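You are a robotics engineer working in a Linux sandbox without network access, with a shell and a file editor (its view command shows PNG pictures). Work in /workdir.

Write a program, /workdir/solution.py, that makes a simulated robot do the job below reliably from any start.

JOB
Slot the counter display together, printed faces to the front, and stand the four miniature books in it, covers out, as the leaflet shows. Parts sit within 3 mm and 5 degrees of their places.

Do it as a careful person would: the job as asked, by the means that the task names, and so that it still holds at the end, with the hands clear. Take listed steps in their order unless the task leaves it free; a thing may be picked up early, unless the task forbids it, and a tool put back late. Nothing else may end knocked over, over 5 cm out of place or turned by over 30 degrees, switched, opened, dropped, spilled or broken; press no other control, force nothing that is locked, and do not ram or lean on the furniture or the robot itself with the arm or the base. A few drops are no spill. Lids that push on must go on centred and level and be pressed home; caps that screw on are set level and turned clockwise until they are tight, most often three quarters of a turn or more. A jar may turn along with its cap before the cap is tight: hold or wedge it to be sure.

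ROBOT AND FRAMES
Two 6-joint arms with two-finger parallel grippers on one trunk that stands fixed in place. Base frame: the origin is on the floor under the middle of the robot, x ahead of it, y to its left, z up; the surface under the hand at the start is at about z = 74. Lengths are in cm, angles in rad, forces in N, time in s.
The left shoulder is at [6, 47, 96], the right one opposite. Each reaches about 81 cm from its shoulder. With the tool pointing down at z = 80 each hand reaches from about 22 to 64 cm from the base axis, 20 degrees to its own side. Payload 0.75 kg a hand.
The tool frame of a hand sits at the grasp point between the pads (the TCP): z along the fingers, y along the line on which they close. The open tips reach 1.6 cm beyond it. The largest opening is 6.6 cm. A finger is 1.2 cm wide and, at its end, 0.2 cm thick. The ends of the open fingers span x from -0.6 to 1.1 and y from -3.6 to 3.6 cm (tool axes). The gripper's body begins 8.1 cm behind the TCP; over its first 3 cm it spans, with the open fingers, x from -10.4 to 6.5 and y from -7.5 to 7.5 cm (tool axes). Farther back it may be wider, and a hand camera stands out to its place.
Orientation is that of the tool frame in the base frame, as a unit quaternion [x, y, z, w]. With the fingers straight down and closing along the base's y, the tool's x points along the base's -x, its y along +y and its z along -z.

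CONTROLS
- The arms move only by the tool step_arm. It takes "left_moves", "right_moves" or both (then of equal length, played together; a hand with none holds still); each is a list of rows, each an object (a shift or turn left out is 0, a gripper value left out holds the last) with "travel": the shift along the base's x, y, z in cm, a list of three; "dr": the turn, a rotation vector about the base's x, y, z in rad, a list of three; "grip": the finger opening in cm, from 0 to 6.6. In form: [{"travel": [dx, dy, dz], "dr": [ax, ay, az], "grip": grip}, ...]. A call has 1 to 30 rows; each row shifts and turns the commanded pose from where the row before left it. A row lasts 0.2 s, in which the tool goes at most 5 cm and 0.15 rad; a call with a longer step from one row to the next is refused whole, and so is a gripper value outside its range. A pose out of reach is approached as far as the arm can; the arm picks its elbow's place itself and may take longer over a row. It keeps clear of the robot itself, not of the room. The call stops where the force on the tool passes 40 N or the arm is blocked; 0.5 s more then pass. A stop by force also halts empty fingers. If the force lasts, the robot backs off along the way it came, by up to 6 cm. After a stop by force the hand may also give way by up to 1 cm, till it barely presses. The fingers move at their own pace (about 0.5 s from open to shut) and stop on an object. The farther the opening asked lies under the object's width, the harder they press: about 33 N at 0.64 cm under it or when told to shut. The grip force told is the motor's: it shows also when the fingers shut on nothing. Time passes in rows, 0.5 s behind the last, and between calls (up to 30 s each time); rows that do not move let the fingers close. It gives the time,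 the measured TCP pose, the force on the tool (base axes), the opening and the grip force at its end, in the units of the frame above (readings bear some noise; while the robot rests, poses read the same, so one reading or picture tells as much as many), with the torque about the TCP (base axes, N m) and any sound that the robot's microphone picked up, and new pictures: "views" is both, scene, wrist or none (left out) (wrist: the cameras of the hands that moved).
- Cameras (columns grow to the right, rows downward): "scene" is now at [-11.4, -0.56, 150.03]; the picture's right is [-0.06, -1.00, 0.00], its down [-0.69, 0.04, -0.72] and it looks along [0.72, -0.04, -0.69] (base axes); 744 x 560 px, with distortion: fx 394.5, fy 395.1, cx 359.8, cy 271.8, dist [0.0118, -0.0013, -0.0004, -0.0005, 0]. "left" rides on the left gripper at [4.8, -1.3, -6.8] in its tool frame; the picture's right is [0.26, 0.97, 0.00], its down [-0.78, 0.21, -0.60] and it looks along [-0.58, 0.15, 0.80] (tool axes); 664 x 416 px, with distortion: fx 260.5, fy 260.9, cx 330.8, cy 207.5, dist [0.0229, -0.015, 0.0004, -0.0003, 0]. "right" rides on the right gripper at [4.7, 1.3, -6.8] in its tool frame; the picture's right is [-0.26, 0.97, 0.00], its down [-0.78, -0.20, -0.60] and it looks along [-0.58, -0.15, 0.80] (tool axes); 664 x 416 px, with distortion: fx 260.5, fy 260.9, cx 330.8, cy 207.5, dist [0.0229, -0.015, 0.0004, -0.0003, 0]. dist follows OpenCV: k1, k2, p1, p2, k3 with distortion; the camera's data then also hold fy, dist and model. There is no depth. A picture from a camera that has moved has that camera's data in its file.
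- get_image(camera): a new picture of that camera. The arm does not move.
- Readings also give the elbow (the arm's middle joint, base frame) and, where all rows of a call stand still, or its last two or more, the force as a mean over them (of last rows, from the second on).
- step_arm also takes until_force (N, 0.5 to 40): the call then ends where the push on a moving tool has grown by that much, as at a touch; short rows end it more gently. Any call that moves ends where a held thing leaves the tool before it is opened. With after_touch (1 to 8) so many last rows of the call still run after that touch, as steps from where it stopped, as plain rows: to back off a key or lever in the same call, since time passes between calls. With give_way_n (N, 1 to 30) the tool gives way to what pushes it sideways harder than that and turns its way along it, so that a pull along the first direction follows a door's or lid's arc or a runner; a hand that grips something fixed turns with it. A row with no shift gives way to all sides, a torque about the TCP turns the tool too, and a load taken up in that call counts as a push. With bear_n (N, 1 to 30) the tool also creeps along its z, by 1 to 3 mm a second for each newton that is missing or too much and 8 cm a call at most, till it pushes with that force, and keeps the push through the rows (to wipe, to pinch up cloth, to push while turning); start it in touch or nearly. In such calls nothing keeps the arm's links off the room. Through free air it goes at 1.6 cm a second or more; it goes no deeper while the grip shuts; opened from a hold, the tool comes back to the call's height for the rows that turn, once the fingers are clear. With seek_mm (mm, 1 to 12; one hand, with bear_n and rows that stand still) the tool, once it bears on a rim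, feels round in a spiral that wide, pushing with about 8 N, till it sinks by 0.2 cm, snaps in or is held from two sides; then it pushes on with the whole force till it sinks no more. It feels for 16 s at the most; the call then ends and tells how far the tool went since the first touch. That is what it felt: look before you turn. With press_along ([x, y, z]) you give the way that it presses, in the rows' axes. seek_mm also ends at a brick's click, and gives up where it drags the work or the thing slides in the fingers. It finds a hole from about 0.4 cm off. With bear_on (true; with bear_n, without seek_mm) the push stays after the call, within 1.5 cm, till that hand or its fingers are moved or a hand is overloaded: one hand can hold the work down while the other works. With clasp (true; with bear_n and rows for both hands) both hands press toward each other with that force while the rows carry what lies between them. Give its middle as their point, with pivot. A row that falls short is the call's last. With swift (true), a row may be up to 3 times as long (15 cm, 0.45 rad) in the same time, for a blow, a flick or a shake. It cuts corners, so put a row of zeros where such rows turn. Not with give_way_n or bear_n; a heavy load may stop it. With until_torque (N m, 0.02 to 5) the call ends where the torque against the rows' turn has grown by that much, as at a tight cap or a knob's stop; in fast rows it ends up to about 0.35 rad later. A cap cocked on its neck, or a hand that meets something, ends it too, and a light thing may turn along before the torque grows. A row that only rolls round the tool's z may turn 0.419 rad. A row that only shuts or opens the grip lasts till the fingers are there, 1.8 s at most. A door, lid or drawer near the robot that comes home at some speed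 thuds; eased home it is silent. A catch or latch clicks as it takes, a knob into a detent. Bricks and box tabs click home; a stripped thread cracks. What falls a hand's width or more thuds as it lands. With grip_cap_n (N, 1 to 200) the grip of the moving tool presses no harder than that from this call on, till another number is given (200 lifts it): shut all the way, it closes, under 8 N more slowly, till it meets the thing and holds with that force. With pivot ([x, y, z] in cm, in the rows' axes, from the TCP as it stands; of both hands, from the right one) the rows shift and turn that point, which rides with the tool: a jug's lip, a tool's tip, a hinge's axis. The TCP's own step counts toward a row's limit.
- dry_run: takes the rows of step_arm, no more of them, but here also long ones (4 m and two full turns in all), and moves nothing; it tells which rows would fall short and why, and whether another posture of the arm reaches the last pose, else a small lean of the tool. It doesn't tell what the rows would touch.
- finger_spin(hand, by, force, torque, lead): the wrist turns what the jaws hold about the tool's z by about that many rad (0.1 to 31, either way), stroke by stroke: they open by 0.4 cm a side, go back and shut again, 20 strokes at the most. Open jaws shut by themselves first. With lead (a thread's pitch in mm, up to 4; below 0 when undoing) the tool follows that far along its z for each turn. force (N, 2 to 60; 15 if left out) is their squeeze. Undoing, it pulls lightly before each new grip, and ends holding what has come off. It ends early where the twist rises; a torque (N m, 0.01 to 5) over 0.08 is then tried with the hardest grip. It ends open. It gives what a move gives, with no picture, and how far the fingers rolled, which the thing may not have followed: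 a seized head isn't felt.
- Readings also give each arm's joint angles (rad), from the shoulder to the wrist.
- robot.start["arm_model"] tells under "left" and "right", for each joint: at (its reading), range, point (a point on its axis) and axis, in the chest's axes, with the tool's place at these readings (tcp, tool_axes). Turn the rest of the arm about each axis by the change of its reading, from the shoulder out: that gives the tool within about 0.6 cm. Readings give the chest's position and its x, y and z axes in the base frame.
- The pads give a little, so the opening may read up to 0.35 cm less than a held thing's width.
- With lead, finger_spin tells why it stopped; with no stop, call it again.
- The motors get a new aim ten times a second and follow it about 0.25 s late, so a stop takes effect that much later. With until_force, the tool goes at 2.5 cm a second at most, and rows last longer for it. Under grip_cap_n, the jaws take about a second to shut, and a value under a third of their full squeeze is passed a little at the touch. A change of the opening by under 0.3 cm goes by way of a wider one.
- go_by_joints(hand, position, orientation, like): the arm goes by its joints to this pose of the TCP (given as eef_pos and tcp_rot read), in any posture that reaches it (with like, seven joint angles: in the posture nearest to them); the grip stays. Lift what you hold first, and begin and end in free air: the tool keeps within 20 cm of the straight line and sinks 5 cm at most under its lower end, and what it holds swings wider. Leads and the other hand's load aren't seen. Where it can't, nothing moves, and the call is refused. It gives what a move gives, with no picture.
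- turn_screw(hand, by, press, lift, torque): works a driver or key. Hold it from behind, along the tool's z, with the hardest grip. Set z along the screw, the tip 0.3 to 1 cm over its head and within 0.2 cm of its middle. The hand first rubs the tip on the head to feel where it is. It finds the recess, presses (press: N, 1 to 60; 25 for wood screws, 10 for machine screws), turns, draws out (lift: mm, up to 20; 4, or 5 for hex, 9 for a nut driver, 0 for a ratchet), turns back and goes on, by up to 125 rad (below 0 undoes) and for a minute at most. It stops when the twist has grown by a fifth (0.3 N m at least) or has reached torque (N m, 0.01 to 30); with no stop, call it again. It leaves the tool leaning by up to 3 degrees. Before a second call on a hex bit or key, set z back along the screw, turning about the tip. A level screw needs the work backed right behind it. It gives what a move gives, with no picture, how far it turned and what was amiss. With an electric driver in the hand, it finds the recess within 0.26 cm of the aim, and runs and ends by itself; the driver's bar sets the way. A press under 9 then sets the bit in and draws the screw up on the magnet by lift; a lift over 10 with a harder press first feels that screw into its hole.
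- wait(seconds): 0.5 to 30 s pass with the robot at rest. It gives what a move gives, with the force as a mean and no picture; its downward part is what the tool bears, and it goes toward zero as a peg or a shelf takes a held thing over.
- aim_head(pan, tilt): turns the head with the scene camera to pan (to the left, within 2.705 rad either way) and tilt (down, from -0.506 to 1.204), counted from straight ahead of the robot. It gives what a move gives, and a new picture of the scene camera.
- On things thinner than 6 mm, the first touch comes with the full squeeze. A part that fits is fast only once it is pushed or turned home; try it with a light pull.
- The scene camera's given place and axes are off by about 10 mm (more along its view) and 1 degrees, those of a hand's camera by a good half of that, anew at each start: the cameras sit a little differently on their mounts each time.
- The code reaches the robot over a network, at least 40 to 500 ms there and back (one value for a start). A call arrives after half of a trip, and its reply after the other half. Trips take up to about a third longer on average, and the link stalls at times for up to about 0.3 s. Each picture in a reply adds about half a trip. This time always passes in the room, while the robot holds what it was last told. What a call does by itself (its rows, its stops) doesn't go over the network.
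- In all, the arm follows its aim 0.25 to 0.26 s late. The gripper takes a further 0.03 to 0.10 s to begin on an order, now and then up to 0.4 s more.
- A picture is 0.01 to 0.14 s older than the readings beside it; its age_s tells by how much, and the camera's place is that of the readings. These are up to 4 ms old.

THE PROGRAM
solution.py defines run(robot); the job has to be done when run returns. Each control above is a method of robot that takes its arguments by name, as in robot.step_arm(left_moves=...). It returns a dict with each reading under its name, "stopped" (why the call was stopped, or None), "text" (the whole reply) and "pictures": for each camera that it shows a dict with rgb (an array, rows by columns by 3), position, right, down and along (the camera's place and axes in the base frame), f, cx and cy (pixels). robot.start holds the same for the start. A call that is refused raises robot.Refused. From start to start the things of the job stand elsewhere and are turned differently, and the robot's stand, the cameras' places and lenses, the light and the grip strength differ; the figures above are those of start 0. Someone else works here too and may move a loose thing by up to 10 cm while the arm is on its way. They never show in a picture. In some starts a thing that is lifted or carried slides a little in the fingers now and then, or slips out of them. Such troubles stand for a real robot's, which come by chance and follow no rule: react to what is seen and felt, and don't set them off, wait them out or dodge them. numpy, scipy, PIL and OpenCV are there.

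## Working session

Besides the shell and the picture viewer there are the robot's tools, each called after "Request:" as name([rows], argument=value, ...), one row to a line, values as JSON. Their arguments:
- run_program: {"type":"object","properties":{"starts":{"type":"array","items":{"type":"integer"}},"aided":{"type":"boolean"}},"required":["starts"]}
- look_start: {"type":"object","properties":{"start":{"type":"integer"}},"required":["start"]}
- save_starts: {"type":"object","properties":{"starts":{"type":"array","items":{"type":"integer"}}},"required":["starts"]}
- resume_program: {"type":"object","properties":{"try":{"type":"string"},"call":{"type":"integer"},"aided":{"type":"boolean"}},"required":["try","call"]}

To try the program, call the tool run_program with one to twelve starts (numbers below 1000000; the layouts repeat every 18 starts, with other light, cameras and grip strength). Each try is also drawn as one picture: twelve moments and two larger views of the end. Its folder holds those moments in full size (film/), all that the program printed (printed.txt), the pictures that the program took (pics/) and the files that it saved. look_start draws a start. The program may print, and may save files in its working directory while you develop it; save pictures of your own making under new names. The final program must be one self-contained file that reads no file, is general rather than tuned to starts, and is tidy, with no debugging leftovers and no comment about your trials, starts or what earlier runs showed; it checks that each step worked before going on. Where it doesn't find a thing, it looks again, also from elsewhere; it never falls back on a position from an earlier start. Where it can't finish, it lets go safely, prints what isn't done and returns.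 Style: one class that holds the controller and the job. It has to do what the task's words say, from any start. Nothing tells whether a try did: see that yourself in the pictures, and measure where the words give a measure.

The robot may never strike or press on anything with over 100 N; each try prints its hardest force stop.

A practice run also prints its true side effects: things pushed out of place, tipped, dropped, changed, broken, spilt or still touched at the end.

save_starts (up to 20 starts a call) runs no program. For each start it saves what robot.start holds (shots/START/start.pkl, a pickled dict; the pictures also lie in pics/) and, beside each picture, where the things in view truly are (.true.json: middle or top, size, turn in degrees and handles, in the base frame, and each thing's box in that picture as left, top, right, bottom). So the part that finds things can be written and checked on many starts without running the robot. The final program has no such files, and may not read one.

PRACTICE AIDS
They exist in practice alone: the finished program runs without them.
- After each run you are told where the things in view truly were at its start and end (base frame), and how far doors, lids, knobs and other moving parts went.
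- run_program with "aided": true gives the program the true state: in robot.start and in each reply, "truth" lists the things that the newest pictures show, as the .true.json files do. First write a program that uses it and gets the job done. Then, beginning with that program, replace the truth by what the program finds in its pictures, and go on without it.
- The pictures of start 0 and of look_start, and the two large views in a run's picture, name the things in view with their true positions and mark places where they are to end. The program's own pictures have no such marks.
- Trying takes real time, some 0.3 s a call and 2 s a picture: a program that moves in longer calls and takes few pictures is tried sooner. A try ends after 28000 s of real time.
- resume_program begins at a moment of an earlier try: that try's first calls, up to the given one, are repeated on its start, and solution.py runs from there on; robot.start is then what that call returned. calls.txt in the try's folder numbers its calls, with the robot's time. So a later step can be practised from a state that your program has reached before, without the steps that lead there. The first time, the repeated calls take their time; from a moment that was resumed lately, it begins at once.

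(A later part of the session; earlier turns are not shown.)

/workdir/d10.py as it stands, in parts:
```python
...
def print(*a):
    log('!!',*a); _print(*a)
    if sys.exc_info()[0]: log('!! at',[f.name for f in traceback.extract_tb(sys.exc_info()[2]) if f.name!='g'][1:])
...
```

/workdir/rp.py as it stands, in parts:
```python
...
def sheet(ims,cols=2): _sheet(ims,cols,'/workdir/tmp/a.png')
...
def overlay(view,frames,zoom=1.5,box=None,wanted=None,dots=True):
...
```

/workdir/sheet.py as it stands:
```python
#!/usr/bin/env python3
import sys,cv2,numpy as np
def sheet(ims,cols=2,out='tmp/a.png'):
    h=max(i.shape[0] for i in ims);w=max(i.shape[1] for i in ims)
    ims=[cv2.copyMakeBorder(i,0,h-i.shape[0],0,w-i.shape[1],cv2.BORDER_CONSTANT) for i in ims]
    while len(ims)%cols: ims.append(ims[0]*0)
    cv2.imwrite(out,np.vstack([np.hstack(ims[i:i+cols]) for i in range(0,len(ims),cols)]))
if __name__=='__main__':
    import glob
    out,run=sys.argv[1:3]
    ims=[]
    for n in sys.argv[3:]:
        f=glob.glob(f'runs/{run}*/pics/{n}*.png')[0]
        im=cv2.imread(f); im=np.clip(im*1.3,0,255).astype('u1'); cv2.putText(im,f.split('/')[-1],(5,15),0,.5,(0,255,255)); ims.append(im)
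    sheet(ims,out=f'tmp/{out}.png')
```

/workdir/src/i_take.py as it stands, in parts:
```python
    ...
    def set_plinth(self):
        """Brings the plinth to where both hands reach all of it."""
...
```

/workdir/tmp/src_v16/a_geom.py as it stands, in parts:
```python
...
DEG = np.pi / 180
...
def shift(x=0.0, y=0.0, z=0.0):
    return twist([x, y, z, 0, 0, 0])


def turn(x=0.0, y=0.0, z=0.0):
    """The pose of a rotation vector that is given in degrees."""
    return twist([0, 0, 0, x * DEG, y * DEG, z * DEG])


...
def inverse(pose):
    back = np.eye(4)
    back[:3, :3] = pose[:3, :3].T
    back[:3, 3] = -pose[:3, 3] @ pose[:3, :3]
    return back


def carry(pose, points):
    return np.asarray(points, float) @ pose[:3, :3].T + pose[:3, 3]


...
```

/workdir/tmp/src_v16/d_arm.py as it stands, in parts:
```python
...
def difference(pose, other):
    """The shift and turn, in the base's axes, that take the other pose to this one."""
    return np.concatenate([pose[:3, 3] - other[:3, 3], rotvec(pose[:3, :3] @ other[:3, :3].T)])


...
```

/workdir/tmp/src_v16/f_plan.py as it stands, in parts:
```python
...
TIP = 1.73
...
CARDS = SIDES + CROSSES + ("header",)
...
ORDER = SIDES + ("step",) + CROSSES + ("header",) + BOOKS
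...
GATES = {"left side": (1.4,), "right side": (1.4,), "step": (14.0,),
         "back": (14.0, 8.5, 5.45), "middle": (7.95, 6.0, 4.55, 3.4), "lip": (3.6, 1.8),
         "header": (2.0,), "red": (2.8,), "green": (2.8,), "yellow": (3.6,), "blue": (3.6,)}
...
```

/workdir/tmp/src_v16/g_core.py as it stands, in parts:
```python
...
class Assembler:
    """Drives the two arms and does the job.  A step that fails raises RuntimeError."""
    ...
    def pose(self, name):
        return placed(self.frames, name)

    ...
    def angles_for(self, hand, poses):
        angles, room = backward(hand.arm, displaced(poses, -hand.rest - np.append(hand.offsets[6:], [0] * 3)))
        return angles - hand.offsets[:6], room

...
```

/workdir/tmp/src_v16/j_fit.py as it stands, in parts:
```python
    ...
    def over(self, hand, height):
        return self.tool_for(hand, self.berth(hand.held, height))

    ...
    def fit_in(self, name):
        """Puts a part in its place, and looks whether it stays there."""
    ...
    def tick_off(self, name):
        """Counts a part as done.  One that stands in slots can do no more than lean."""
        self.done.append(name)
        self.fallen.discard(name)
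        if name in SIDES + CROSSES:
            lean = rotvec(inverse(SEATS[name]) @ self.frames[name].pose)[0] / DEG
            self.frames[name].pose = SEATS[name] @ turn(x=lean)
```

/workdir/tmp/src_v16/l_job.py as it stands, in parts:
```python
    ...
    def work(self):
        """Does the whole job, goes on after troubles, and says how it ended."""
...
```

```bash
cd /workdir; cat src/f_plan.py src/j_gfallen.py
```

```text
# ---------------------------------------------------------------- the display

DOWN = turn(y=180)
TIP = 1.73
SIDES = ("left side", "right side")
CROSSES = ("back", "middle", "lip")
CARDS = SIDES + CROSSES + ("header",)
HOLDERS = ("cross holder", "side holder")
STANDS = HOLDERS + ("plinth",)
RANGES = {"cross holder": (-60, 0), "side holder": (-5, 52), "plinth": (-40, 40)}
ORDER = SIDES + ("step",) + CROSSES + ("header",) + BOOKS

# Where the cards wait, in their holder's axes.
RACKS = {
    "left side": ("side holder", shift(3.5, 6, BOARD) @ turn(z=90)),
    "right side": ("side holder", shift(-3.5, 6, BOARD) @ turn(z=90)),
    "lip": ("cross holder", shift(0, -13, BOARD)),
    "header": ("cross holder", shift(0, 0.5, BOARD)),
    "middle": ("cross holder", shift(0, 6.8, BOARD)),
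    "back": ("cross holder", shift(0, 12.2, BOARD)),
}
SHELF = shift(0, -6.5, BOARD)

# Where the leaflet puts each part, in the plinth's axes.
SEATS = {
    "left side": shift(-7.5, 0, 0.6) @ turn(z=90), "right side": shift(7.5, 0, 0.6) @ turn(z=90),
    "step": shift(0, 1.5, 2), "back": shift(0, 3.8, 2), "middle": shift(0, -0.8, 2), "lip": shift(0, -4.58, 2),
    "header": shift(0, 3.8, 17),
    "red": shift(-3.6, 1.5, 8), "green": shift(3.6, 1.5, 8),
    "yellow": shift(-3.6, -2.67, 2), "blue": shift(3.6, -2.67, 2),
}

# The heights over its seat at which each part comes to a narrow place.
GATES = {"left side": (1.4,), "right side": (1.4,), "step": (14.0,),
         "back": (14.0, 8.5, 5.45), "middle": (7.95, 6.0, 4.55, 3.4), "lip": (3.6, 1.8),
         "header": (2.0,), "red": (2.8,), "green": (2.8,), "yellow": (3.6,), "blue": (3.6,)}

# How closely each part is lined up before it goes in, along and across.
SLACKS = {**dict.fromkeys(SIDES, (0.13, 0.08)), "step": (0.1, 0.12), **dict.fromkeys(CROSSES, (0.11, 0.09)),
          "header": (0.15, 0.07), **dict.fromkeys(BOOKS, (0.15, 0.2))}

# How high over its seat a part may be let go, where the hand has no room lower down.
DROPS = {"middle": 1.5}

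# The fingers' opening for taking each part, and for letting it go.
OPENINGS = {**dict.fromkeys(CARDS, (2.2, 1.2)), **dict.fromkeys(SIDES, (2.2, 2.2)),
            **dict.fromkeys(BOOKS, (6.6, 6.35)), "step": (6.2, 5.0)}
APPROACH = 5.0
LIFT = shift(z=2.8)
WORK_YAW = -148
SUPPORT = 6.5

# The tilts about x and y in which a fallen book is searched for, and those in which one can be laid down.
TUMBLES = [tilts for tilts in product(range(0, 180, 30), range(-90, 91, 30)) if any(tilts)]
RESTS = ((0, 0), (90, 0), (-90, 0), (0, 90), (0, -90))

# The tilts in which a fallen card is searched for: lying or leaning, with either face up.
SPRAWLS = [face * np.array(tilts) for face in (1, -1)
           for tilts in ([(90, 0)], list(product(range(15, 166, 25), range(-75, 76, 25))))]

# The turns in its own plane after which a card has much the same outline.
LOOKALIKES = {**dict.fromkeys(CROSSES + ("header",), (180,)), "back": (90, 180, 270)}

# Where the fingers span a lying card: its width there, and places (x, z) with the turn of that line about y.
# The back and the middle are only narrow between a slot and their end.
WAISTS = {**dict.fromkeys(SIDES, (5.0, [(-5.3, 2.5, 90), *product([3.66], [11.4], (16, 4, 28))])),
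          "back": (1.32, [*product((-8.7, 8.7), (3, 6.5), [0])]), "middle": (1.32, [(-8.7, 2.5, 0), (8.7, 2.5, 0)]),
          "lip": (3.6, [*product((0, -3, 3, -6, 6), [1.8], [90])]), "header": (6.0, [(-5.3, 5, 90), (5.3, 5, 90)])}

# How far poses may be off before a picture is looked at.
MOUNT_DOUBT = spread(0.5, 0.5, 0.9, 0.45, 0.45, 0.45)
HAND_DOUBT = spread(0.25, 0.25, 0.25, 0.6, 0.6, 0.6)
STAND_DOUBT = spread(0.35, 0.35, 0.01, 0.03, 0.03, 1.3)
SMALL_DOUBT = spread(0.4, 0.4, 0.02, 0.1, 0.1, 4)
FALLEN_DOUBT = spread(0.4, 0.4, 0.4, 4, 4, 4)
RACK_DOUBT = spread(0.3, 0.06, 0.02, 2.5, 0.1, 0.5)
SEAT_DOUBT = spread(0.01, 0.01, 0.01, 0.3, 0.05, 0.05)
NUDGE_DOUBT = spread(0.05, 0.05, 0.01, 0.05, 0.05, 0.7)
LEANING_DOUBT = spread(0.03, 0.02, 0.02, 1.5, 0.1, 0.1)
LANDING_DOUBT = spread(0.12, 0.05, 0.7, 1.5, 1.0, 0.3)
HOLD_DOUBT = spread(0.25, 0.05, 0.25, 1.5, 2.5, 1.5)
CLAMP_DOUBT = spread(0.25, 0.02, 0.25, 0.5, 2.5, 0.5)


def pinch(tip, tilt, flip, lean=0.0, across=0.0):
    """The tool's pose on a part, with the fingertips at tip.

    The fingers close along the part's y, turned by across about z.  tilt takes
    the hand to the side in the fingers' plane, and lean takes it out of that plane."""
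    return shift(*tip) @ turn(z=across) @ turn(x=lean) @ turn(y=tilt) @ DOWN @ turn(z=180 * flip) @ shift(z=-TIP)


def grasps(name, shape):
    """The ways to hold a part, each with its cost, the tool's pose for taking it and that for carrying it.

    A card that is taken with a lean straightens up between the fingers.  The
    header is best held with the camera on its printed side."""
    top = shape.high[2]
    if name in SIDES:
        ways = [(abs(tilt) / 25, (3.2 - tilt / 80, 0, 11.2), tilt, 0, 0) for tilt in range(-50, 11, 10)]
    elif name in BOOKS:
        ways = [(abs(tilt - 35) / 20 + 6 * (1.7 - depth), (0, 0, top - depth), tilt, 0, -90)
                for tilt in (25, 30, 35, 45, 55) for depth in (1.7, 1.25)]
    elif name == "step":
        ways = [(tilt / 25 + abs(x) / 3 + 2.3 - depth, (x, 0, top - depth), tilt, 0, 0)
                for tilt in (0, 10, 20, 30) for x in (2, 0, -2, -4) for depth in (2.3, 1.6)]
    else:
        depths = {lean: 2.2 if top > 10 and lean < 6 else 1.4 for lean in ((0, 5, 10, 15, 21) if top > 8 else (0,))}
        ways = [(tilt / 30 + abs(x) / 3 + lean / 3, (x, 0, top - depth), tilt, lean, 0)
                for tilt in (0, 10, 20, 30, 45, 60) for x in (0, -3, 3, 6) for lean, depth in depths.items()]
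    flips = (0.7, 0.0) if name == "header" else (0.0, 0.33)
    return sorted([(cost + flips[flip], pinch(tip, tilt, flip, lean, across), pinch(tip, tilt, flip, 0, across))
                   for cost, tip, tilt, lean, across in ways for flip in (0, 1)], key=lambda way: way[0])


def all_round(shape):
    """The tool's poses for holding a book from any side, across its width or its thickness."""
    return [pinch((0, 0, shape.high[2] / 2 + 2.2 * np.cos(tilt * DEG)), tilt, flip, 0, across) @ shift(z=0.4)
            for tilt, flip, across in product(range(-180, 180, 15), (0, 1), (-90, 0))]


def leaning_grasps():
    """Ways to take the step, as grasps gives them, with the hand leant away from what stands close beside it."""
    ways = product((0, -3, 3, -5.5, 5.5), (0, 15, 30), (0, 1), (-16, 16, -24, 24))
    return [(6 + abs(x) / 3 + tilt / 25 + abs(lean) / 8, *[pinch((x, -0.02 * lean, 4.4), tilt, flip, lean)] * 2)
            for x, tilt, flip, lean in ways]


def waist_grasps(name, face):
    """Ways to pinch a card between two of its edges, from the side of its back (face 1) or its front (-1).

    The lowest corner of the fingertips is pressed a little beyond the card."""
    ways = []
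    for (x, z, by), tilt, flip in product(WAISTS[name][1], range(-50, 51, 10), (0, 1)):
        grip = pinch((0, 0, 0), tilt, flip, across=90)
        grip = turn(y=by) @ turn(x=-90 * face) @ grip @ shift(0.49 * np.sign(grip[2, 0].round(3)) - 0.29)
        ways.append((3 + (tilt / 30) ** 2 + abs(x) / 6 * (name == "lip"), shift(x, -0.4 * face, z) @ grip,
                     shift(np.clip(x, -8.34, 8.34), -0.2 * face, z) @ grip))
    return ways


def corner_grasps(shape, leans=(0,), upper=False):
    """Ways to pinch a card by its faces, at one of its lower or upper corners."""
    ways = []
    for end, tilt, flip, lean in product((1, -1), range(60, 211, 30), (0, 1), leans):
        heights = shape.points[end * shape.points[:, 0] > shape.high[0] - 1.3, 2]
        tip = shift(end * (shape.high[0] - 2), 0, heights.max() - 1.6 if upper else heights.min() + 1.6)
        tip = tip @ turn(y=end * (tilt - 90 * upper))
        ways.append((abs(lean) / 8, tip @ pinch((0, 0, 0), 0, flip, lean), tip @ pinch((0, 0, 0), 0, flip)))
    return ways


def meeting_places(seed):
    """Poses of a card, turned at random, in the air between the two shoulders."""
    random = np.random.default_rng(seed)
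    poses = np.tile(np.eye(4), (1200, 1, 1))
    poses[:, :3, :3] = Rotation.from_quat(random.standard_normal((len(poses), 4))).as_matrix()
    poses[:, :3, 3] = random.uniform((30, -12, 92), (46, 12, 108), (len(poses), 3))
    return poses


def finger_skin(gap):
    """Points along the fingers' edges, in the tool's axes."""
    points = []
    for sign in (1, -1):
        blade, root = finger_points(gap, sign)
        share = np.linspace(0, 1, 7)[:, None, None]
        points += [(blade[:4] * (1 - share) + blade[[4, 6, 5, 7]] * share).reshape(-1, 3), root]
    return np.vstack(points)


HAND_SKIN = np.vstack([box_skin(low, high, 2.2) for low, high in HAND_BOXES])


def clearance(poses, points, boxes, floor=TABLE_Z, most=4.0):
    """For each pose, how near points that ride on it come to the boxes or the floor."""
    poses = np.reshape(poses, (-1, 4, 4))
    middle = (points.min(0) + points.max(0)) / 2
    radius = np.linalg.norm(points - middle, axis=1).max()
    least = np.minimum((poses[:, 2, :3] @ points.T).min(1) + poses[:, 2, 3] - floor, most)
    if not boxes:
        return least
    places, lows, highs = map(np.array, zip(*boxes))
    local = (poses[:, :3] @ np.append(middle, 1) - places[:, None, :3, 3]) @ places[:, :3, :3]
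    bounds = np.linalg.norm(local - np.clip(local, lows[:, None], highs[:, None]), axis=2) - radius
    for number in np.argsort(bounds.min(1)):
        near = bounds[number] < least
        if near.any():
            least[near] = np.minimum(least[near], box_distance(poses[near], points, boxes[number]))
    return least


def forearm_room(arm, angles, boxes):
    """For rows of angles, how near the forearm comes to the boxes."""
    return clearance(forward(arm, angles)[1][2], np.linspace(arm.points[2], arm.points[4], 8), boxes, most=7.5) - 3.5


def joint_line(arm, start, end, pace):
    """Joint angles along a straight line in joint space, eased at both ends, its start left out."""
    poses = forward(arm, np.linspace(start, end, 7))[0]
    steps = np.abs([difference(b, a) for a, b in zip(poses, poses[1:])])
    length = 6 * max(np.linalg.norm(steps[:, :3], axis=1).max(), 28 * np.linalg.norm(steps[:, 3:], axis=1).max())
    count = int(max(length, 20 * np.abs(end - start).max()) / pace) + 3
    speeds = np.minimum(np.minimum(np.arange(count), np.arange(count)[::-1]) * 0.4 + 0.3, 1)
    return start + np.outer(np.cumsum(speeds) / speeds.sum(), end - start)

    # ------------------------------------------------------------ fallen cards

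    def awkward(self, name):
        """Whether this is a card that rests outside the display, and cannot be taken as it has to go in."""
        return name in CARDS and self.frames[name].parent in (None, *HOLDERS) and self.grasp_for(name).cost > 100

    def pick_up(self, name):
        """Lifts a fallen card by whatever part of it either hand gets at best."""
        pose, boxes, best = self.pose(name), self.boxes(self.things(name)), Record(cost=np.inf)
        kinds = [(shift(z=0.9) @ pose, waist_grasps(name, np.sign(pose[2, 1])))]
        kinds += [(pose, corner_grasps(self.shapes[name], (0, -13, 13, -25, 25), upper)) for upper in (0, 1)]
        for hand, (place, ways) in product(self.hands.values(), kinds):
            grips, gap = np.array([way[1] for way in ways]), self.span(name, ways[0][1])[1]
            for (cost, taking, carrying), strain in zip(ways, self.strain(hand, place @ grips, np.eye(4), gap, boxes)):
                cost += strain + self.staleness(name, taking)
                if cost < best.cost:
                    best = Record(cost=cost, taking=taking, carrying=carrying, hand=hand)
        self.take(best.hand, name, best)

    def meeting_costs(self, hand, places, grip):
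        """What it costs a hand to have this grip on a card at each place.  It best points down and inward."""
        tools, costs = places @ grip, np.full(len(places), 100.0)
        able = self.angles_for(hand, tools)[1] > 2
        if able.any():
            costs[able] = self.strain(hand, places[able], grip, OPEN, self.boxes(self.things()))
        return costs + 4 * (1 + tools[:, 1:3, 2] @ [0.7 * hand.side, 0.7])

    def plan_meeting(self, giver, ways):
        """Where a hand best holds its card out, and by which of these grasps the other one takes it."""
        taker, name, boxes = self.other(giver), giver.held, self.arm_boxes(giver)[:len(HAND_BOXES) + 2]
        held, places = inverse(self.pose(name)) @ self.pose(giver.name), meeting_places(self.setbacks)
        places = places[clearance(places, self.shapes[name].rim, self.boxes(self.things()) + self.fixtures()) > 3]
        places = places[self.meeting_costs(giver, places, held) < 100]
        giving, plans = self.meeting_costs(giver, places, held), []
        for cost, _, grip in ways:
            tools = [self.pose(name) @ grip @ shift(z=-back) for back in (0, APPROACH)]
            apart = clearance(tools, np.vstack([HAND_SKIN, finger_skin(2.2)]), boxes, 0).min()
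            if cost < 100 and apart > 1.8:
                costs = cost + 4 - apart + giving + self.meeting_costs(taker, places, grip)
                plans += [Record(cost=costs[number], taking=grip, carrying=grip, place=places[number])
                          for number in np.argsort(costs)[:5] if costs[number] < 100]
        for plan in sorted(plans, key=lambda plan: plan.cost):
            first, second = (self.angles_for(hand, plan.place @ grip)[0][0]
                             for hand, grip in ((giver, held), (taker, plan.taking)))
            if min(forearm_room(taker.arm, second, self.arm_boxes(giver, first)),
                   forearm_room(giver.arm, first, self.arm_boxes(taker, second))) > 3:
                return plan
        return None

    def pass_over(self, giver):
        """Passes a card to the other hand, and tells whether that now holds it as it has to go in."""
        taker, name, plan = self.other(giver), giver.held, None
        if not self.inspect(name, *HANDS, "scene"):
            raise RuntimeError(f"the {name} is not to be seen in the fingers")
        if taker is self.worker(name):
            seat, boxes = self.seat(name)[None] @ shift(z=DROPS.get(name, 0)), self.boxes(self.things())
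            plan = self.plan_meeting(giver, [
                (cost + self.strain(taker, seat, grip, OPENINGS[name][1], boxes, [self.porch(name)])[0], grip, grip)
                for cost, taking, grip in grasps(name, self.shapes[name]) if np.allclose(taking, grip)])
        ready = plan is not None
        plan = plan or self.plan_meeting(giver, corner_grasps(self.shapes[name]))
        if plan is None:
            raise RuntimeError(f"the {name} cannot be passed from hand to hand")
        self.travel(giver, self.tool_for(giver, plan.place))
        self.expect(name, *HANDS, "scene")
        self.take(taker, name, plan)
        return ready

    def retrieve(self, name):
        """Gets a fallen card into the hand that puts it in, unless that can take it as it stands."""
        if self.awkward(name):
            self.fallen.add(name)
            self.pick_up(name)
        for _ in range(4):
            holders = [hand for hand in self.hands.values() if hand.held]
            if not holders or self.pass_over(holders[0]):
                self.fallen, self.setbacks = set(), min(self.setbacks, 1)
                return
        raise RuntimeError(f"the {name} cannot be taken by its top")
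```

```bash
cd /workdir; cat > t92.py <<'E'
from mock import *
from multiprocessing import Pool
class M(Mock):
    def fetch(s,name):
        h=super().fetch(name)
        if name in CARDS:
            keep=s.frames[h.hold].pose; r=[]
            for by in (-22,-14,0,14,22):
                s.frames[h.hold].pose=keep@shift(z=0.7*bool(by))@turn(y=by)
                r.append(s.angles_for(h,np.array([s.over(h,z) for z in (0,GATES[name][0]+2)]))[1].min())
            s.frames[h.hold].pose=keep
            g=inverse(s.pose(name))@s.pose(h.name)
            s.res.append('%s t%.0f x%.0f %s'%(name[:2],np.arccos(-g[2,2])/DEG,carry(g,[0,0,TIP])[0],' '.join('%.0f'%min(x,9) if x>1 else '%.1f'%x for x in r)))
        return h
def go(n):
    m=M(n); m.res=[]; m.set_plinth()
    for name in ORDER[:7]: m.fit_in(name); m.tick_off(name)
    return '%d %s '%(n,m.pose('plinth')[:2,3].round())+' | '.join(m.res)
print('\n'.join(Pool(4).map(go,range(18))))
E
time OMP_NUM_THREADS=1 python3 t92.py; nproc; cat slips.py | head -30
```

```text
0 [36. -6.] le t30 x4 -2.8 0.3 5 3 -2.5 | ri t30 x4 -3.4 -0.4 5 4 -0.2 | ba t30 x0 4 4 9 6 4 | mi tnan x-0 9 9 6 1 -0.9 | li tnan x0 9 9 7 2 -0.3 | he tnan x0 -4.3 -1.8 4 8 9
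1 [39.  1.] le t20 x3 -3.1 -0.2 5 9 3 | ri t20 x3 -2.3 0.7 6 8 2 | ba t45 x0 -5.4 4 6 5 2 | mi t10 x3 9 9 5 0.2 -2.3 | li t10 x0 -4.3 -2.0 3 8 9 | he t20 x-0 -3.2 -0.6 4 9 9
2 [36. -3.] le t20 x3 -4.4 -1.4 4 9 3 | ri t20 x3 -4.6 -1.7 4 9 4 | ba t20 x0 6 9 6 1 -1.3 | mi tnan x0 9 8 4 -0.7 -3.0 | li tnan x-0 9 9 5 0.1 -2.6 | he t10 x0 -1.7 0.7 5 9 9
3 [36. -9.] le t30 x4 -5.1 -2.0 3 4 -1.7 | ri t40 x4 -2.3 0.7 5 0.5 -5.2 | ba tnan x-0 6 5 3 -4.1 -6.5 | mi t0 x-0 9 9 7 4 1 | li tnan x0 8 9 9 5 2 | he t0 x0 -4.7 1 6 9 9
4 [ 41. -10.] le t40 x4 -5.1 -2.1 3 0.4 -3.2 | ri t40 x4 -5.3 -2.3 2 0.7 -1.5 | ba t10 x0 -3.4 -1.1 4 8 9 | mi t0 x-0 8 6 4 1 -1.2 | li tnan x0 9 9 6 3 -0.3 | he t0 x-0 -4.4 -1.8 4 8 9
5 [36. -6.] le t30 x4 -2.8 0.2 5 3 -2.5 | ri t30 x4 -3.5 -0.4 5 4 -0.2 | ba t20 x0 5 9 7 3 0.6 | mi t0 x-0 9 9 6 1 -0.9 | li tnan x0 9 9 7 2 -0.3 | he tnan x-0 -4.3 -1.8 4 9 9
6 [36. -6.] le t30 x4 -2.9 0.2 5 3 -2.4 | ri t30 x4 -3.5 -0.5 5 4 -0.1 | ba t30 x-0 4 4 9 6 4 | mi tnan x0 9 9 6 1 -0.8 | li tnan x0 9 9 7 2 -0.3 | he tnan x-0 -4.3 -1.8 4 9 9
7 [36. -6.] le t30 x4 -2.8 0.3 5 3 -2.5 | ri t30 x4 -3.4 -0.4 5 4 -0.2 | ba t10 x-0 9 8 5 -0.4 -2.9 | mi t0 x0 9 9 6 1 -0.9 | li t0 x-0 9 9 7 2 -0.3 | he t0 x0 -4.2 -1.8 4 8 9
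8 [41. -6.] le t40 x4 -2.2 0.9 5 -0.6 -9.5 | ri t40 x4 -1.8 1 6 -1.8 -15.8 | ba t20 x-0 5 7 5 -0.1 -2.7 | mi t10 x-0 7 9 7 2 -0.9 | li tnan x-0 9 9 5 -0.4 -3.0 | he t10 x0 -2.8 -0.4 5 9 9
9 [36. -4.] le t20 x3 -4.6 -1.6 4 9 3 | ri t20 x3 -4.9 -1.9 3 9 4 | ba t10 x-0 9 8 3 -1.7 -3.9 | mi tnan x0 9 9 4 -0.5 -2.8 | li tnan x0 9 9 5 0.4 -2.6 | he t10 x0 -1.5 0.9 6 9 9
10 [41. -2.] le t30 x4 -2.7 0.3 5 4 0.1 | ri t20 x3 -5.5 -2.5 3 8 4 | ba t45 x0 -9.0 0.7 5 6 3 | mi t10 x0 9 8 4 -1.4 -4.0 | li t10 x-0 -3.2 -0.5 4 9 8 | he t20 x-0 -2.5 0.2 5 9 9
11 [41. -6.] le t40 x4 -1.9 1 6 -0.6 -9.8 | ri t30 x4 -5.3 -2.2 3 5 -0.9 | ba t45 x0 -13.9 -6.1 3 6 5 | mi t10 x-0 7 9 7 2 -1.0 | li tnan x-0 9 9 4 -2.2 -3.2 | he t10 x-0 -3.0 -0.5 4 9 9
12 [36. -6.] le t30 x4 -2.7 0.4 6 3 -2.5 | ri t30 x4 -3.3 -0.2 5 4 -0.3 | ba t20 x-0 5 9 7 3 0.4 | mi tnan x-0 9 9 6 1 -1.1 | li t0 x-0 9 9 7 2 -0.3 | he t0 x-0 -4.2 -1.7 4 8 9
13 [36.  4.] le t10 x3 -2.4 0.4 6 9 8 | ri t10 x3 -1.8 1 6 9 7 | ba t30 x0 7 9 4 -0.5 -3.1 | mi t10 x3 9 8 4 -0.9 -3.3 | li t20 x-0 9 9 5 0.4 -2.2 | he t20 x-0 -3.9 -1.3 4 8 9
14 [39.  3.] le t20 x3 -1.3 2 7 8 3 | ri t10 x3 -3.7 -0.8 5 9 8 | ba t45 x-0 -3.8 6 7 4 1 | mi t10 x3 9 8 3 -1.8 -4.3 | li t20 x-0 8 9 4 -0.4 -3.1 | he t30 x-0 -1.7 1 6 9 8
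15 [36. -6.] le t30 x4 -2.7 0.4 5 3 -2.5 | ri t30 x4 -3.3 -0.3 5 4 -0.3 | ba t10 x-0 9 8 4 -0.4 -2.9 | mi t0 x0 9 9 6 1 -1.0 | li t0 x-0 9 9 7 2 -0.3 | he tnan x-0 -4.2 -1.7 4 8 9
16 [36. -3.] le t20 x3 -4.2 -1.2 4 9 3 | ri t20 x3 -4.5 -1.5 4 9 4 | ba t30 x0 5 5 9 5 2 | mi t0 x-0 9 8 4 -0.8 -3.1 | li t0 x0 9 9 5 -0.0 -2.6 | he t10 x-0 -1.8 0.6 5 9 9
17 [36. -6.] le t30 x4 -2.9 0.2 5 3 -2.5 | ri t30 x4 -3.5 -0.5 5 4 -0.1 | ba t30 x0 4 4 9 6 4 | mi t0 x0 9 9 6 1 -0.8 | li tnan x-0 9 9 7 2 -0.3 | he t0 x0 -4.3 -1.8 4 9 9
2
import re,sys,glob
import numpy as np
for d in sorted(glob.glob('/workdir/runs/%s_*'%sys.argv[1])):
    held=None; out=[]
    for l in open(d+'/log.txt'):
        m=re.search(r'TAKE ([a-z ]+) cost',l)
        if m: name=m[1]
        if re.search(r'gap \w+ 0.0 ->',l) and 'name' in dir(): held=name
        elif re.search(r' gap ',l): held=None
        m=re.search(r'fit#(\d+) \S+ ([a-z ]+) \d+/(\S+).*moved \[([^]]*)\]',l)
        if m and held==m[2]:
            v=np.array(m[4].split(),float)
            if np.abs(v[:3]).max()>.6 or np.abs(v[3:]).max()>3.5: out.append('#%s %s %s'%(m[1],m[2],v.round(1)))
    print(d[-11:],*out,sep='\n   ')/workdir/t92.py:13: RuntimeWarning: invalid value encountered in arccos
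  s.res.append('%s t%.0f x%.0f %s'%(name[:2],np.arccos(-g[2,2])/DEG,carry(g,[0,0,TIP])[0],' '.join('%.0f'%min(x,9) if x>1 else '%.1f'%x for x in r)))
/workdir/t92.py:13: RuntimeWarning: invalid value encountered in arccos
  s.res.append('%s t%.0f x%.0f %s'%(name[:2],np.arccos(-g[2,2])/DEG,carry(g,[0,0,TIP])[0],' '.join('%.0f'%min(x,9) if x>1 else '%.1f'%x for x in r)))
/workdir/t92.py:13: RuntimeWarning: invalid value encountered in arccos
  s.res.append('%s t%.0f x%.0f %s'%(name[:2],np.arccos(-g[2,2])/DEG,carry(g,[0,0,TIP])[0],' '.join('%.0f'%min(x,9) if x>1 else '%.1f'%x for x in r)))
/workdir/t92.py:13: RuntimeWarning: invalid value encountered in arccos
  s.res.append('%s t%.0f x%.0f %s'%(name[:2],np.arccos(-g[2,2])/DEG,carry(g,[0,0,TIP])[0],' '.join('%.0f'%min(x,9) if x>1 else '%.1f'%x for x in r)))

real	0m38.972s
user	1m9.966s
sys	0m0.164s
```

```bash
cd /workdir; cat > t93.py <<'E'
from t72 import *
import traceback
class P(Pics):
    def set_gap(s,h,g): h.gap=g if g else (2.29 if s.at<30 else 0.25)
    def send(s,*a,**k): pass
    def count_votes(s,n,v): Assembler.count_votes(s,n,v)
    def refit(s,v,names,*a,**k):
        r=Assembler.refit(s,v,names,*a,**k); print(s.at,'refit',' '.join('%s %d/%.2f'%(n,r.count[n],r.share[n]) for n in names[:2])); return r
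    def stroke(s,h,a,b,*c,**k):
        if s.at>80:
            an,r=s.angles_for(h,np.array([a,b])); print('stroke',an.round(2),r.round(2),h.angles.round(2),b[:3,3].round(1),difference(s.frames[h.hold].pose,shift(z=TIP-0.3))*[1,1,1,57.3,57.3,57.3])
        super().stroke(h,a,b,*c,**k)
    def set_aside(s,h):
        try: super().set_aside(h)
        except RuntimeError: traceback.print_exc(); raise
m=P('041_start208'); m.work()
sheet([overlay(v,m.frames,600,'auto',['left side']) for v in m.views],2)
E
python3 t93.py 2>&1 | tail -22
```

```text
44 refit left side 135/0.56 side holder 149/0.70
53 refit left side 217/0.16 plinth 174/0.78
53 refit left side 206/0.80 plinth 147/0.92
Trouble: the left hand cannot reach
61 refit cross holder 390/0.70 side holder 86/0.73
Trouble: the left hand cannot reach
65 refit cross holder 357/0.66 side holder 84/0.75
Trouble: the left hand cannot reach
69 refit cross holder 347/0.66 side holder 87/0.74
Trouble: the left hand cannot reach
73 refit cross holder 343/0.64 side holder 86/0.72
Trouble: the left hand cannot reach
77 refit cross holder 340/0.64 side holder 82/0.74
Trouble: the left hand cannot reach
81 refit cross holder 336/0.64 side holder 82/0.71
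Trouble: the left hand cannot reach
87 refit left side 73/0.73 plinth 106/0.77
stroke [[ 0.08  0.11  2.25  0.73  0.25 -2.36]
 [ 0.08  0.15  2.27  0.92  0.21 -2.56]] [0.92 0.09] [ 0.03  0.11  2.22  0.83  0.36 -2.48] [46.7 42.5 86.5] [  0.65  -0.06   0.81  -0.17 -17.66  -0.34]
stroke [[ 0.08  0.11  2.25  0.73  0.25 -2.36]
 [ 0.08  0.18  2.28  1.11  0.19 -2.75]] [ 0.92 -0.37] [ 0.08  0.15  2.27  0.92  0.21 -2.56] [46.7 42.5 85.3] [  0.65  -0.06   0.81  -0.17 -17.66  -0.34]
Not in place: left side, right side, step, back, middle, lip, header, red, green, yellow, blue
```

View /workdir/tmp/a.png

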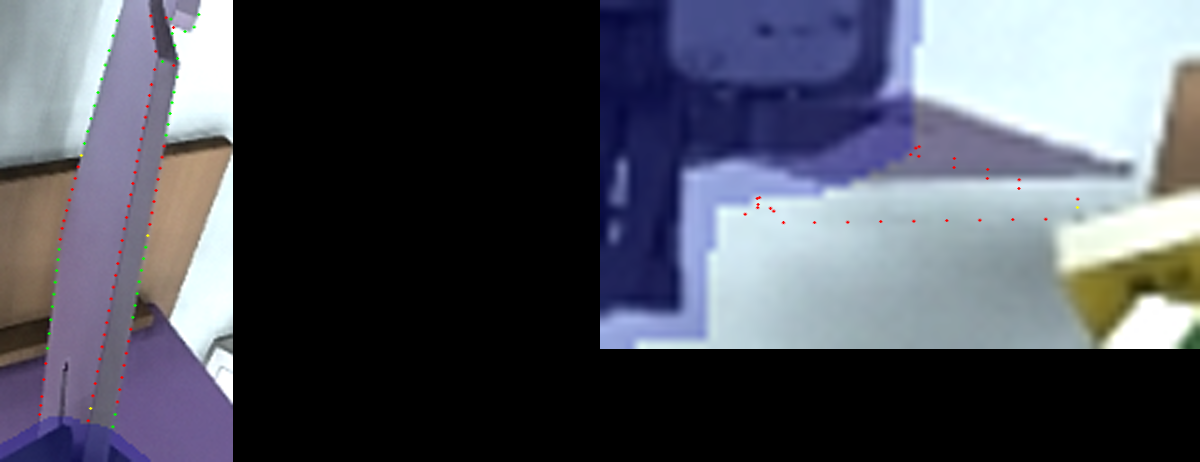

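```bash
cd /workdir; cat rp.py | head -50; cat dev.py | head -120; cat d10.py; ls runs/034_start160 | head
```

```text
"""offline tools: replay of recorded replies, and viewing of saved fits"""
import glob,os,sys,pickle,json,time
os.makedirs('/workdir/tmp/rp',exist_ok=True); sys.path.insert(0,'/workdir'); os.chdir('/workdir/tmp/rp')
exec(''.join(open(f).read() for f in sorted(glob.glob('/workdir/src/[a-y]_*.py')))+'\n'+open('/workdir/harness.py').read())
from sheet import sheet as _sheet
SH=make_shapes()
def sheet(ims,cols=2): _sheet(ims,cols,'/workdir/tmp/a.png')
def rundir(run): return glob.glob('/workdir/runs/%s'%(run if 'start' in run else run+'_*'))[0]
def records(run):
    f=open(rundir(run)+'/rec.pkl','rb');out=[]
    while True:
        try: k,kw,r=pickle.load(f)
        except EOFError: return out
        out.append((k,kw,r))
def unpack(r):
    return dict(r,pictures={c:dict(p,rgb=cv2.imdecode(p['rgb'],1)) for c,p in r['pictures'].items()})
class Replay:
    Refused=type('Refused',(Exception,),{})
    def __init__(s,run): s.rec=records(run); s.start=unpack(s.rec[0][2]); s.i=0
    def __getattr__(s,k):
        def g(**kw):
            s.i+=1
            if k=='get_image' and kw['camera']=='scene' and s.i<14 and s.rec[s.i+1][1]==kw: s.i+=1
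            if s.i>=len(s.rec) or s.rec[s.i][0]!=k: raise EOFError('replay ends at %d %s'%(s.i,k))
            return unpack(s.rec[s.i][2])
        return g
def full(fr): return {k:frame(p.pose.copy(),p.parent,SH[k] if p.shape else None) for k,p in fr.items()}
WH={}
def whites(run):
    if run not in WH:
        d=pickle.load(open(rundir(run)+'/fit_001.pkl','rb')); WH[run]={}
        for v in d['views']:
            c=placed(d['before'],v['camera'])
            WH[run][v['camera']]=table_white(dict(rgb=cv2.imdecode(v['png'],1),f=v['focal'][0],cx=v['centre'][0],cy=v['centre'][1],position=c[:3,3],right=c[:3,0],down=c[:3,1],along=c[:3,2]))
    return WH[run]
def load_fit(run,n):
    d=pickle.load(open((rundir(run) if run else '.')+'/fit_%03d.pkl'%n,'rb'));V=[]
    for v in d['views']:
        w=develop(dict(rgb=cv2.imdecode(v['png'],1),f=1,cx=0,cy=0),whites(run)[v['camera']]); w.__dict__.update(v); w.hidden=cv2.imdecode(v['hid'],0); w.front=v.get('front',25); V.append(w)
    return Record(views=V,before=full(d['before']),after=full(d['after']),names=d['names'],truth=d['truth'],args=d['args'])
def overlay(view,frames,zoom=1.5,box=None,wanted=None,dots=True):
    im=np.clip(view.rgb[...,::-1]*1.3,0,255).astype('u1')
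    im[view.hidden>0]=im[view.hidden>0]*0.7+np.array([50,0,0])
    wanted=wanted or [n for n in frames if frames[n].shape]
    s=measure(frames,view,wanted,{},np.zeros((0,0)),5)
    if s:
        cam=placed(frames,view.camera)
        s.edges=finger_edges(view,inverse(frames[view.camera].pose),wanted[0]) if wanted[0] in HANDS else visible_edges(view,cam,bodies_before(frames,cam),wanted,5,[n for n in wanted if n in CARDS and frames[n].parent is None])
    if box=='auto' and s:
        px=project(view,s.edges.points); box=(*np.maximum(px.min(0)-15,0).astype(int),*np.minimum(px.max(0)+15,view.size).astype(int))
import glob,pickle,json,time,sys
exec(''.join(open(f).read() for f in sorted(glob.glob('/workdir/src/[a-f]_*.py'))))
from sheet import sheet
np.set_printoptions(precision=2,suppress=True,linewidth=170)
SH=make_shapes()
NAMES={'display plinth':'plinth','front lip':'lip','middle panel':'middle','back panel':'back','card step':'step','header sign':'header','side panel holder':'side holder','cross panel holder':'cross holder'}
def truth_frames(things):
    fr={};sides=[]
    for t in things:
        n=t['name']
        if 'book' in n: k=n.split()[0]; yaw=t['yaw']+90
        elif n=='side panel': k='right side' if 'left side' in fr else 'left side'; yaw=t['yaw']+90
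        elif n in NAMES: k=NAMES[n]; yaw=t['yaw']
        else: continue
        fr[k]=frame(shift(*t['centre'])@turn(z=yaw)@shift(z=-t['size'][2]/2),None,SH[k])
    return fr
def overlay(view,frames,res=None,zoom=2,box=None,wanted=None):
    im=np.clip(view.rgb[...,::-1]*1.3,0,255).astype('u1')
    im[view.hidden>0]=im[view.hidden>0]*0.7+np.array([50,0,0])
    s=measure(frames,view,wanted or [n for n in frames if frames[n].shape],{},np.zeros((0,0)),4)
    x0,y0,x1,y1=box or (0,0,*view.size)
    im=cv2.resize(im[y0:y1,x0:x1],None,fx=zoom,fy=zoom,interpolation=cv2.INTER_CUBIC)
    if s:
        px=(project(view,s.edges.points)-[x0,y0]+.5)*zoom-.5
        f=(s.worth*(np.abs(s.places)<1.3)).max(1)
        for p,w in zip(px,f):
            cv2.circle(im,tuple(np.round(p*16).astype(int)),14,(0,255,0) if w>.3 else (0,255,255) if w>.1 else (0,0,255),-1,shift=4,lineType=cv2.LINE_AA)
    return im
def tool_pose(d,h):
    T=np.eye(4);T[:3,:3]=Rotation.from_quat(d[h+'_tcp_rot']).as_matrix();T[:3,3]=d[h+'_eef_pos'];return T
def hand_view(d,h,fr,mount=None):
    p=d['pictures'][h]
    v=develop(p);v.camera=h+' eye';v.aside=2.0;v.gap=d[h+'_finger_gap']
    T=tool_pose(d,h); M=inverse(T)@camera_pose(p) if mount is None else mount
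    fr[h]=frame(T); fr[h+' eye']=frame(M,h)
    v.hidden=hull_mask(v,[carry(inverse(M),q) for s in(1,-1) for q in finger_points(v.gap,s)])
    return v
def calibrate(d,h):
    fr={};v=hand_view(d,h,fr)
    r=fit(fr,[v],[h],{h+' eye':spread(.5,.5,.5,.45,.45,.45)},rough=(1,.4,.15))
    return fr[h+' eye'].pose,r
def robot_hulls(d,arms,skip=None):
    H=[]
    for h in HANDS:
        q=np.array(d[h+'_joint angles'])[MOTORS]; T=tool_pose(d,h)
        H+=[carry(T,p) for s in(1,-1) for p in finger_points(d[h+'_finger_gap'],s)]
        if h!=skip:
            H+=[box_corners((T,*b)) for b in HAND_BOXES]+[box_corners(b) for b in limb_boxes(arms[h],q)]
    return H
def scene_view(d,fr,arms):
    p=d['pictures']['scene'];v=develop(p);v.camera='scene';v.aside=1.5
    fr['scene']=frame(camera_pose(p))
    v.hidden=cv2.dilate(hull_mask(v,[carry(inverse(fr['scene'].pose),q) for q in robot_hulls(d,arms)]),np.ones((7,7)))
    return v
def get_arms(d): return {h:make_arm(d['arm_model'][h],d['chest position']) for h in HANDS}
class Drop(Dev):
    cut=None; todo=None
    def play(s,hand,path,gap=None,free=True):
        if s.todo is None:
            s.rng=np.random.default_rng(int(s.robot.start['pictures']['scene']['rgb'].sum())); s.todo={'back',str(s.rng.choice(['middle','lip','header']))}
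        if hand.held in s.todo and free and len(path)>20:
            cut=int(s.rng.integers(3,16)); s.todo.discard(hand.held)
            super().play(hand,path[:cut+1]); s.say('DROP',hand.held,cut,len(path))
            super().play(hand,path[cut+1:cut+3],1.5); s.set_gap(hand,0.0)
            raise RuntimeError('dropped '+hand.held)
        super().play(hand,path,gap,free)
    def stock(s):
        for n in s.fallen: s.say('FOUND',n,s.frames[n].parent,s.pose(n)[:3,3],'up',s.pose(n)[2,:3],'err',s.error(n))
def print(*a):
    log('!!',*a); _print(*a)
    if sys.exc_info()[0]: log('!! at',[f.name for f in traceback.extract_tb(sys.exc_info()[2]) if f.name!='g'][1:])
def run(robot):
    try: Drop(robot).work()
    except Exception as e: log(traceback.format_exc()); _print(repr(e))
calls.txt
ck_060_plinth_117.8.pkl
film
film.png
fit_001.pkl
fit_002.pkl
fit_003.pkl
fit_004.pkl
fit_005.pkl
fit_006.pkl
```

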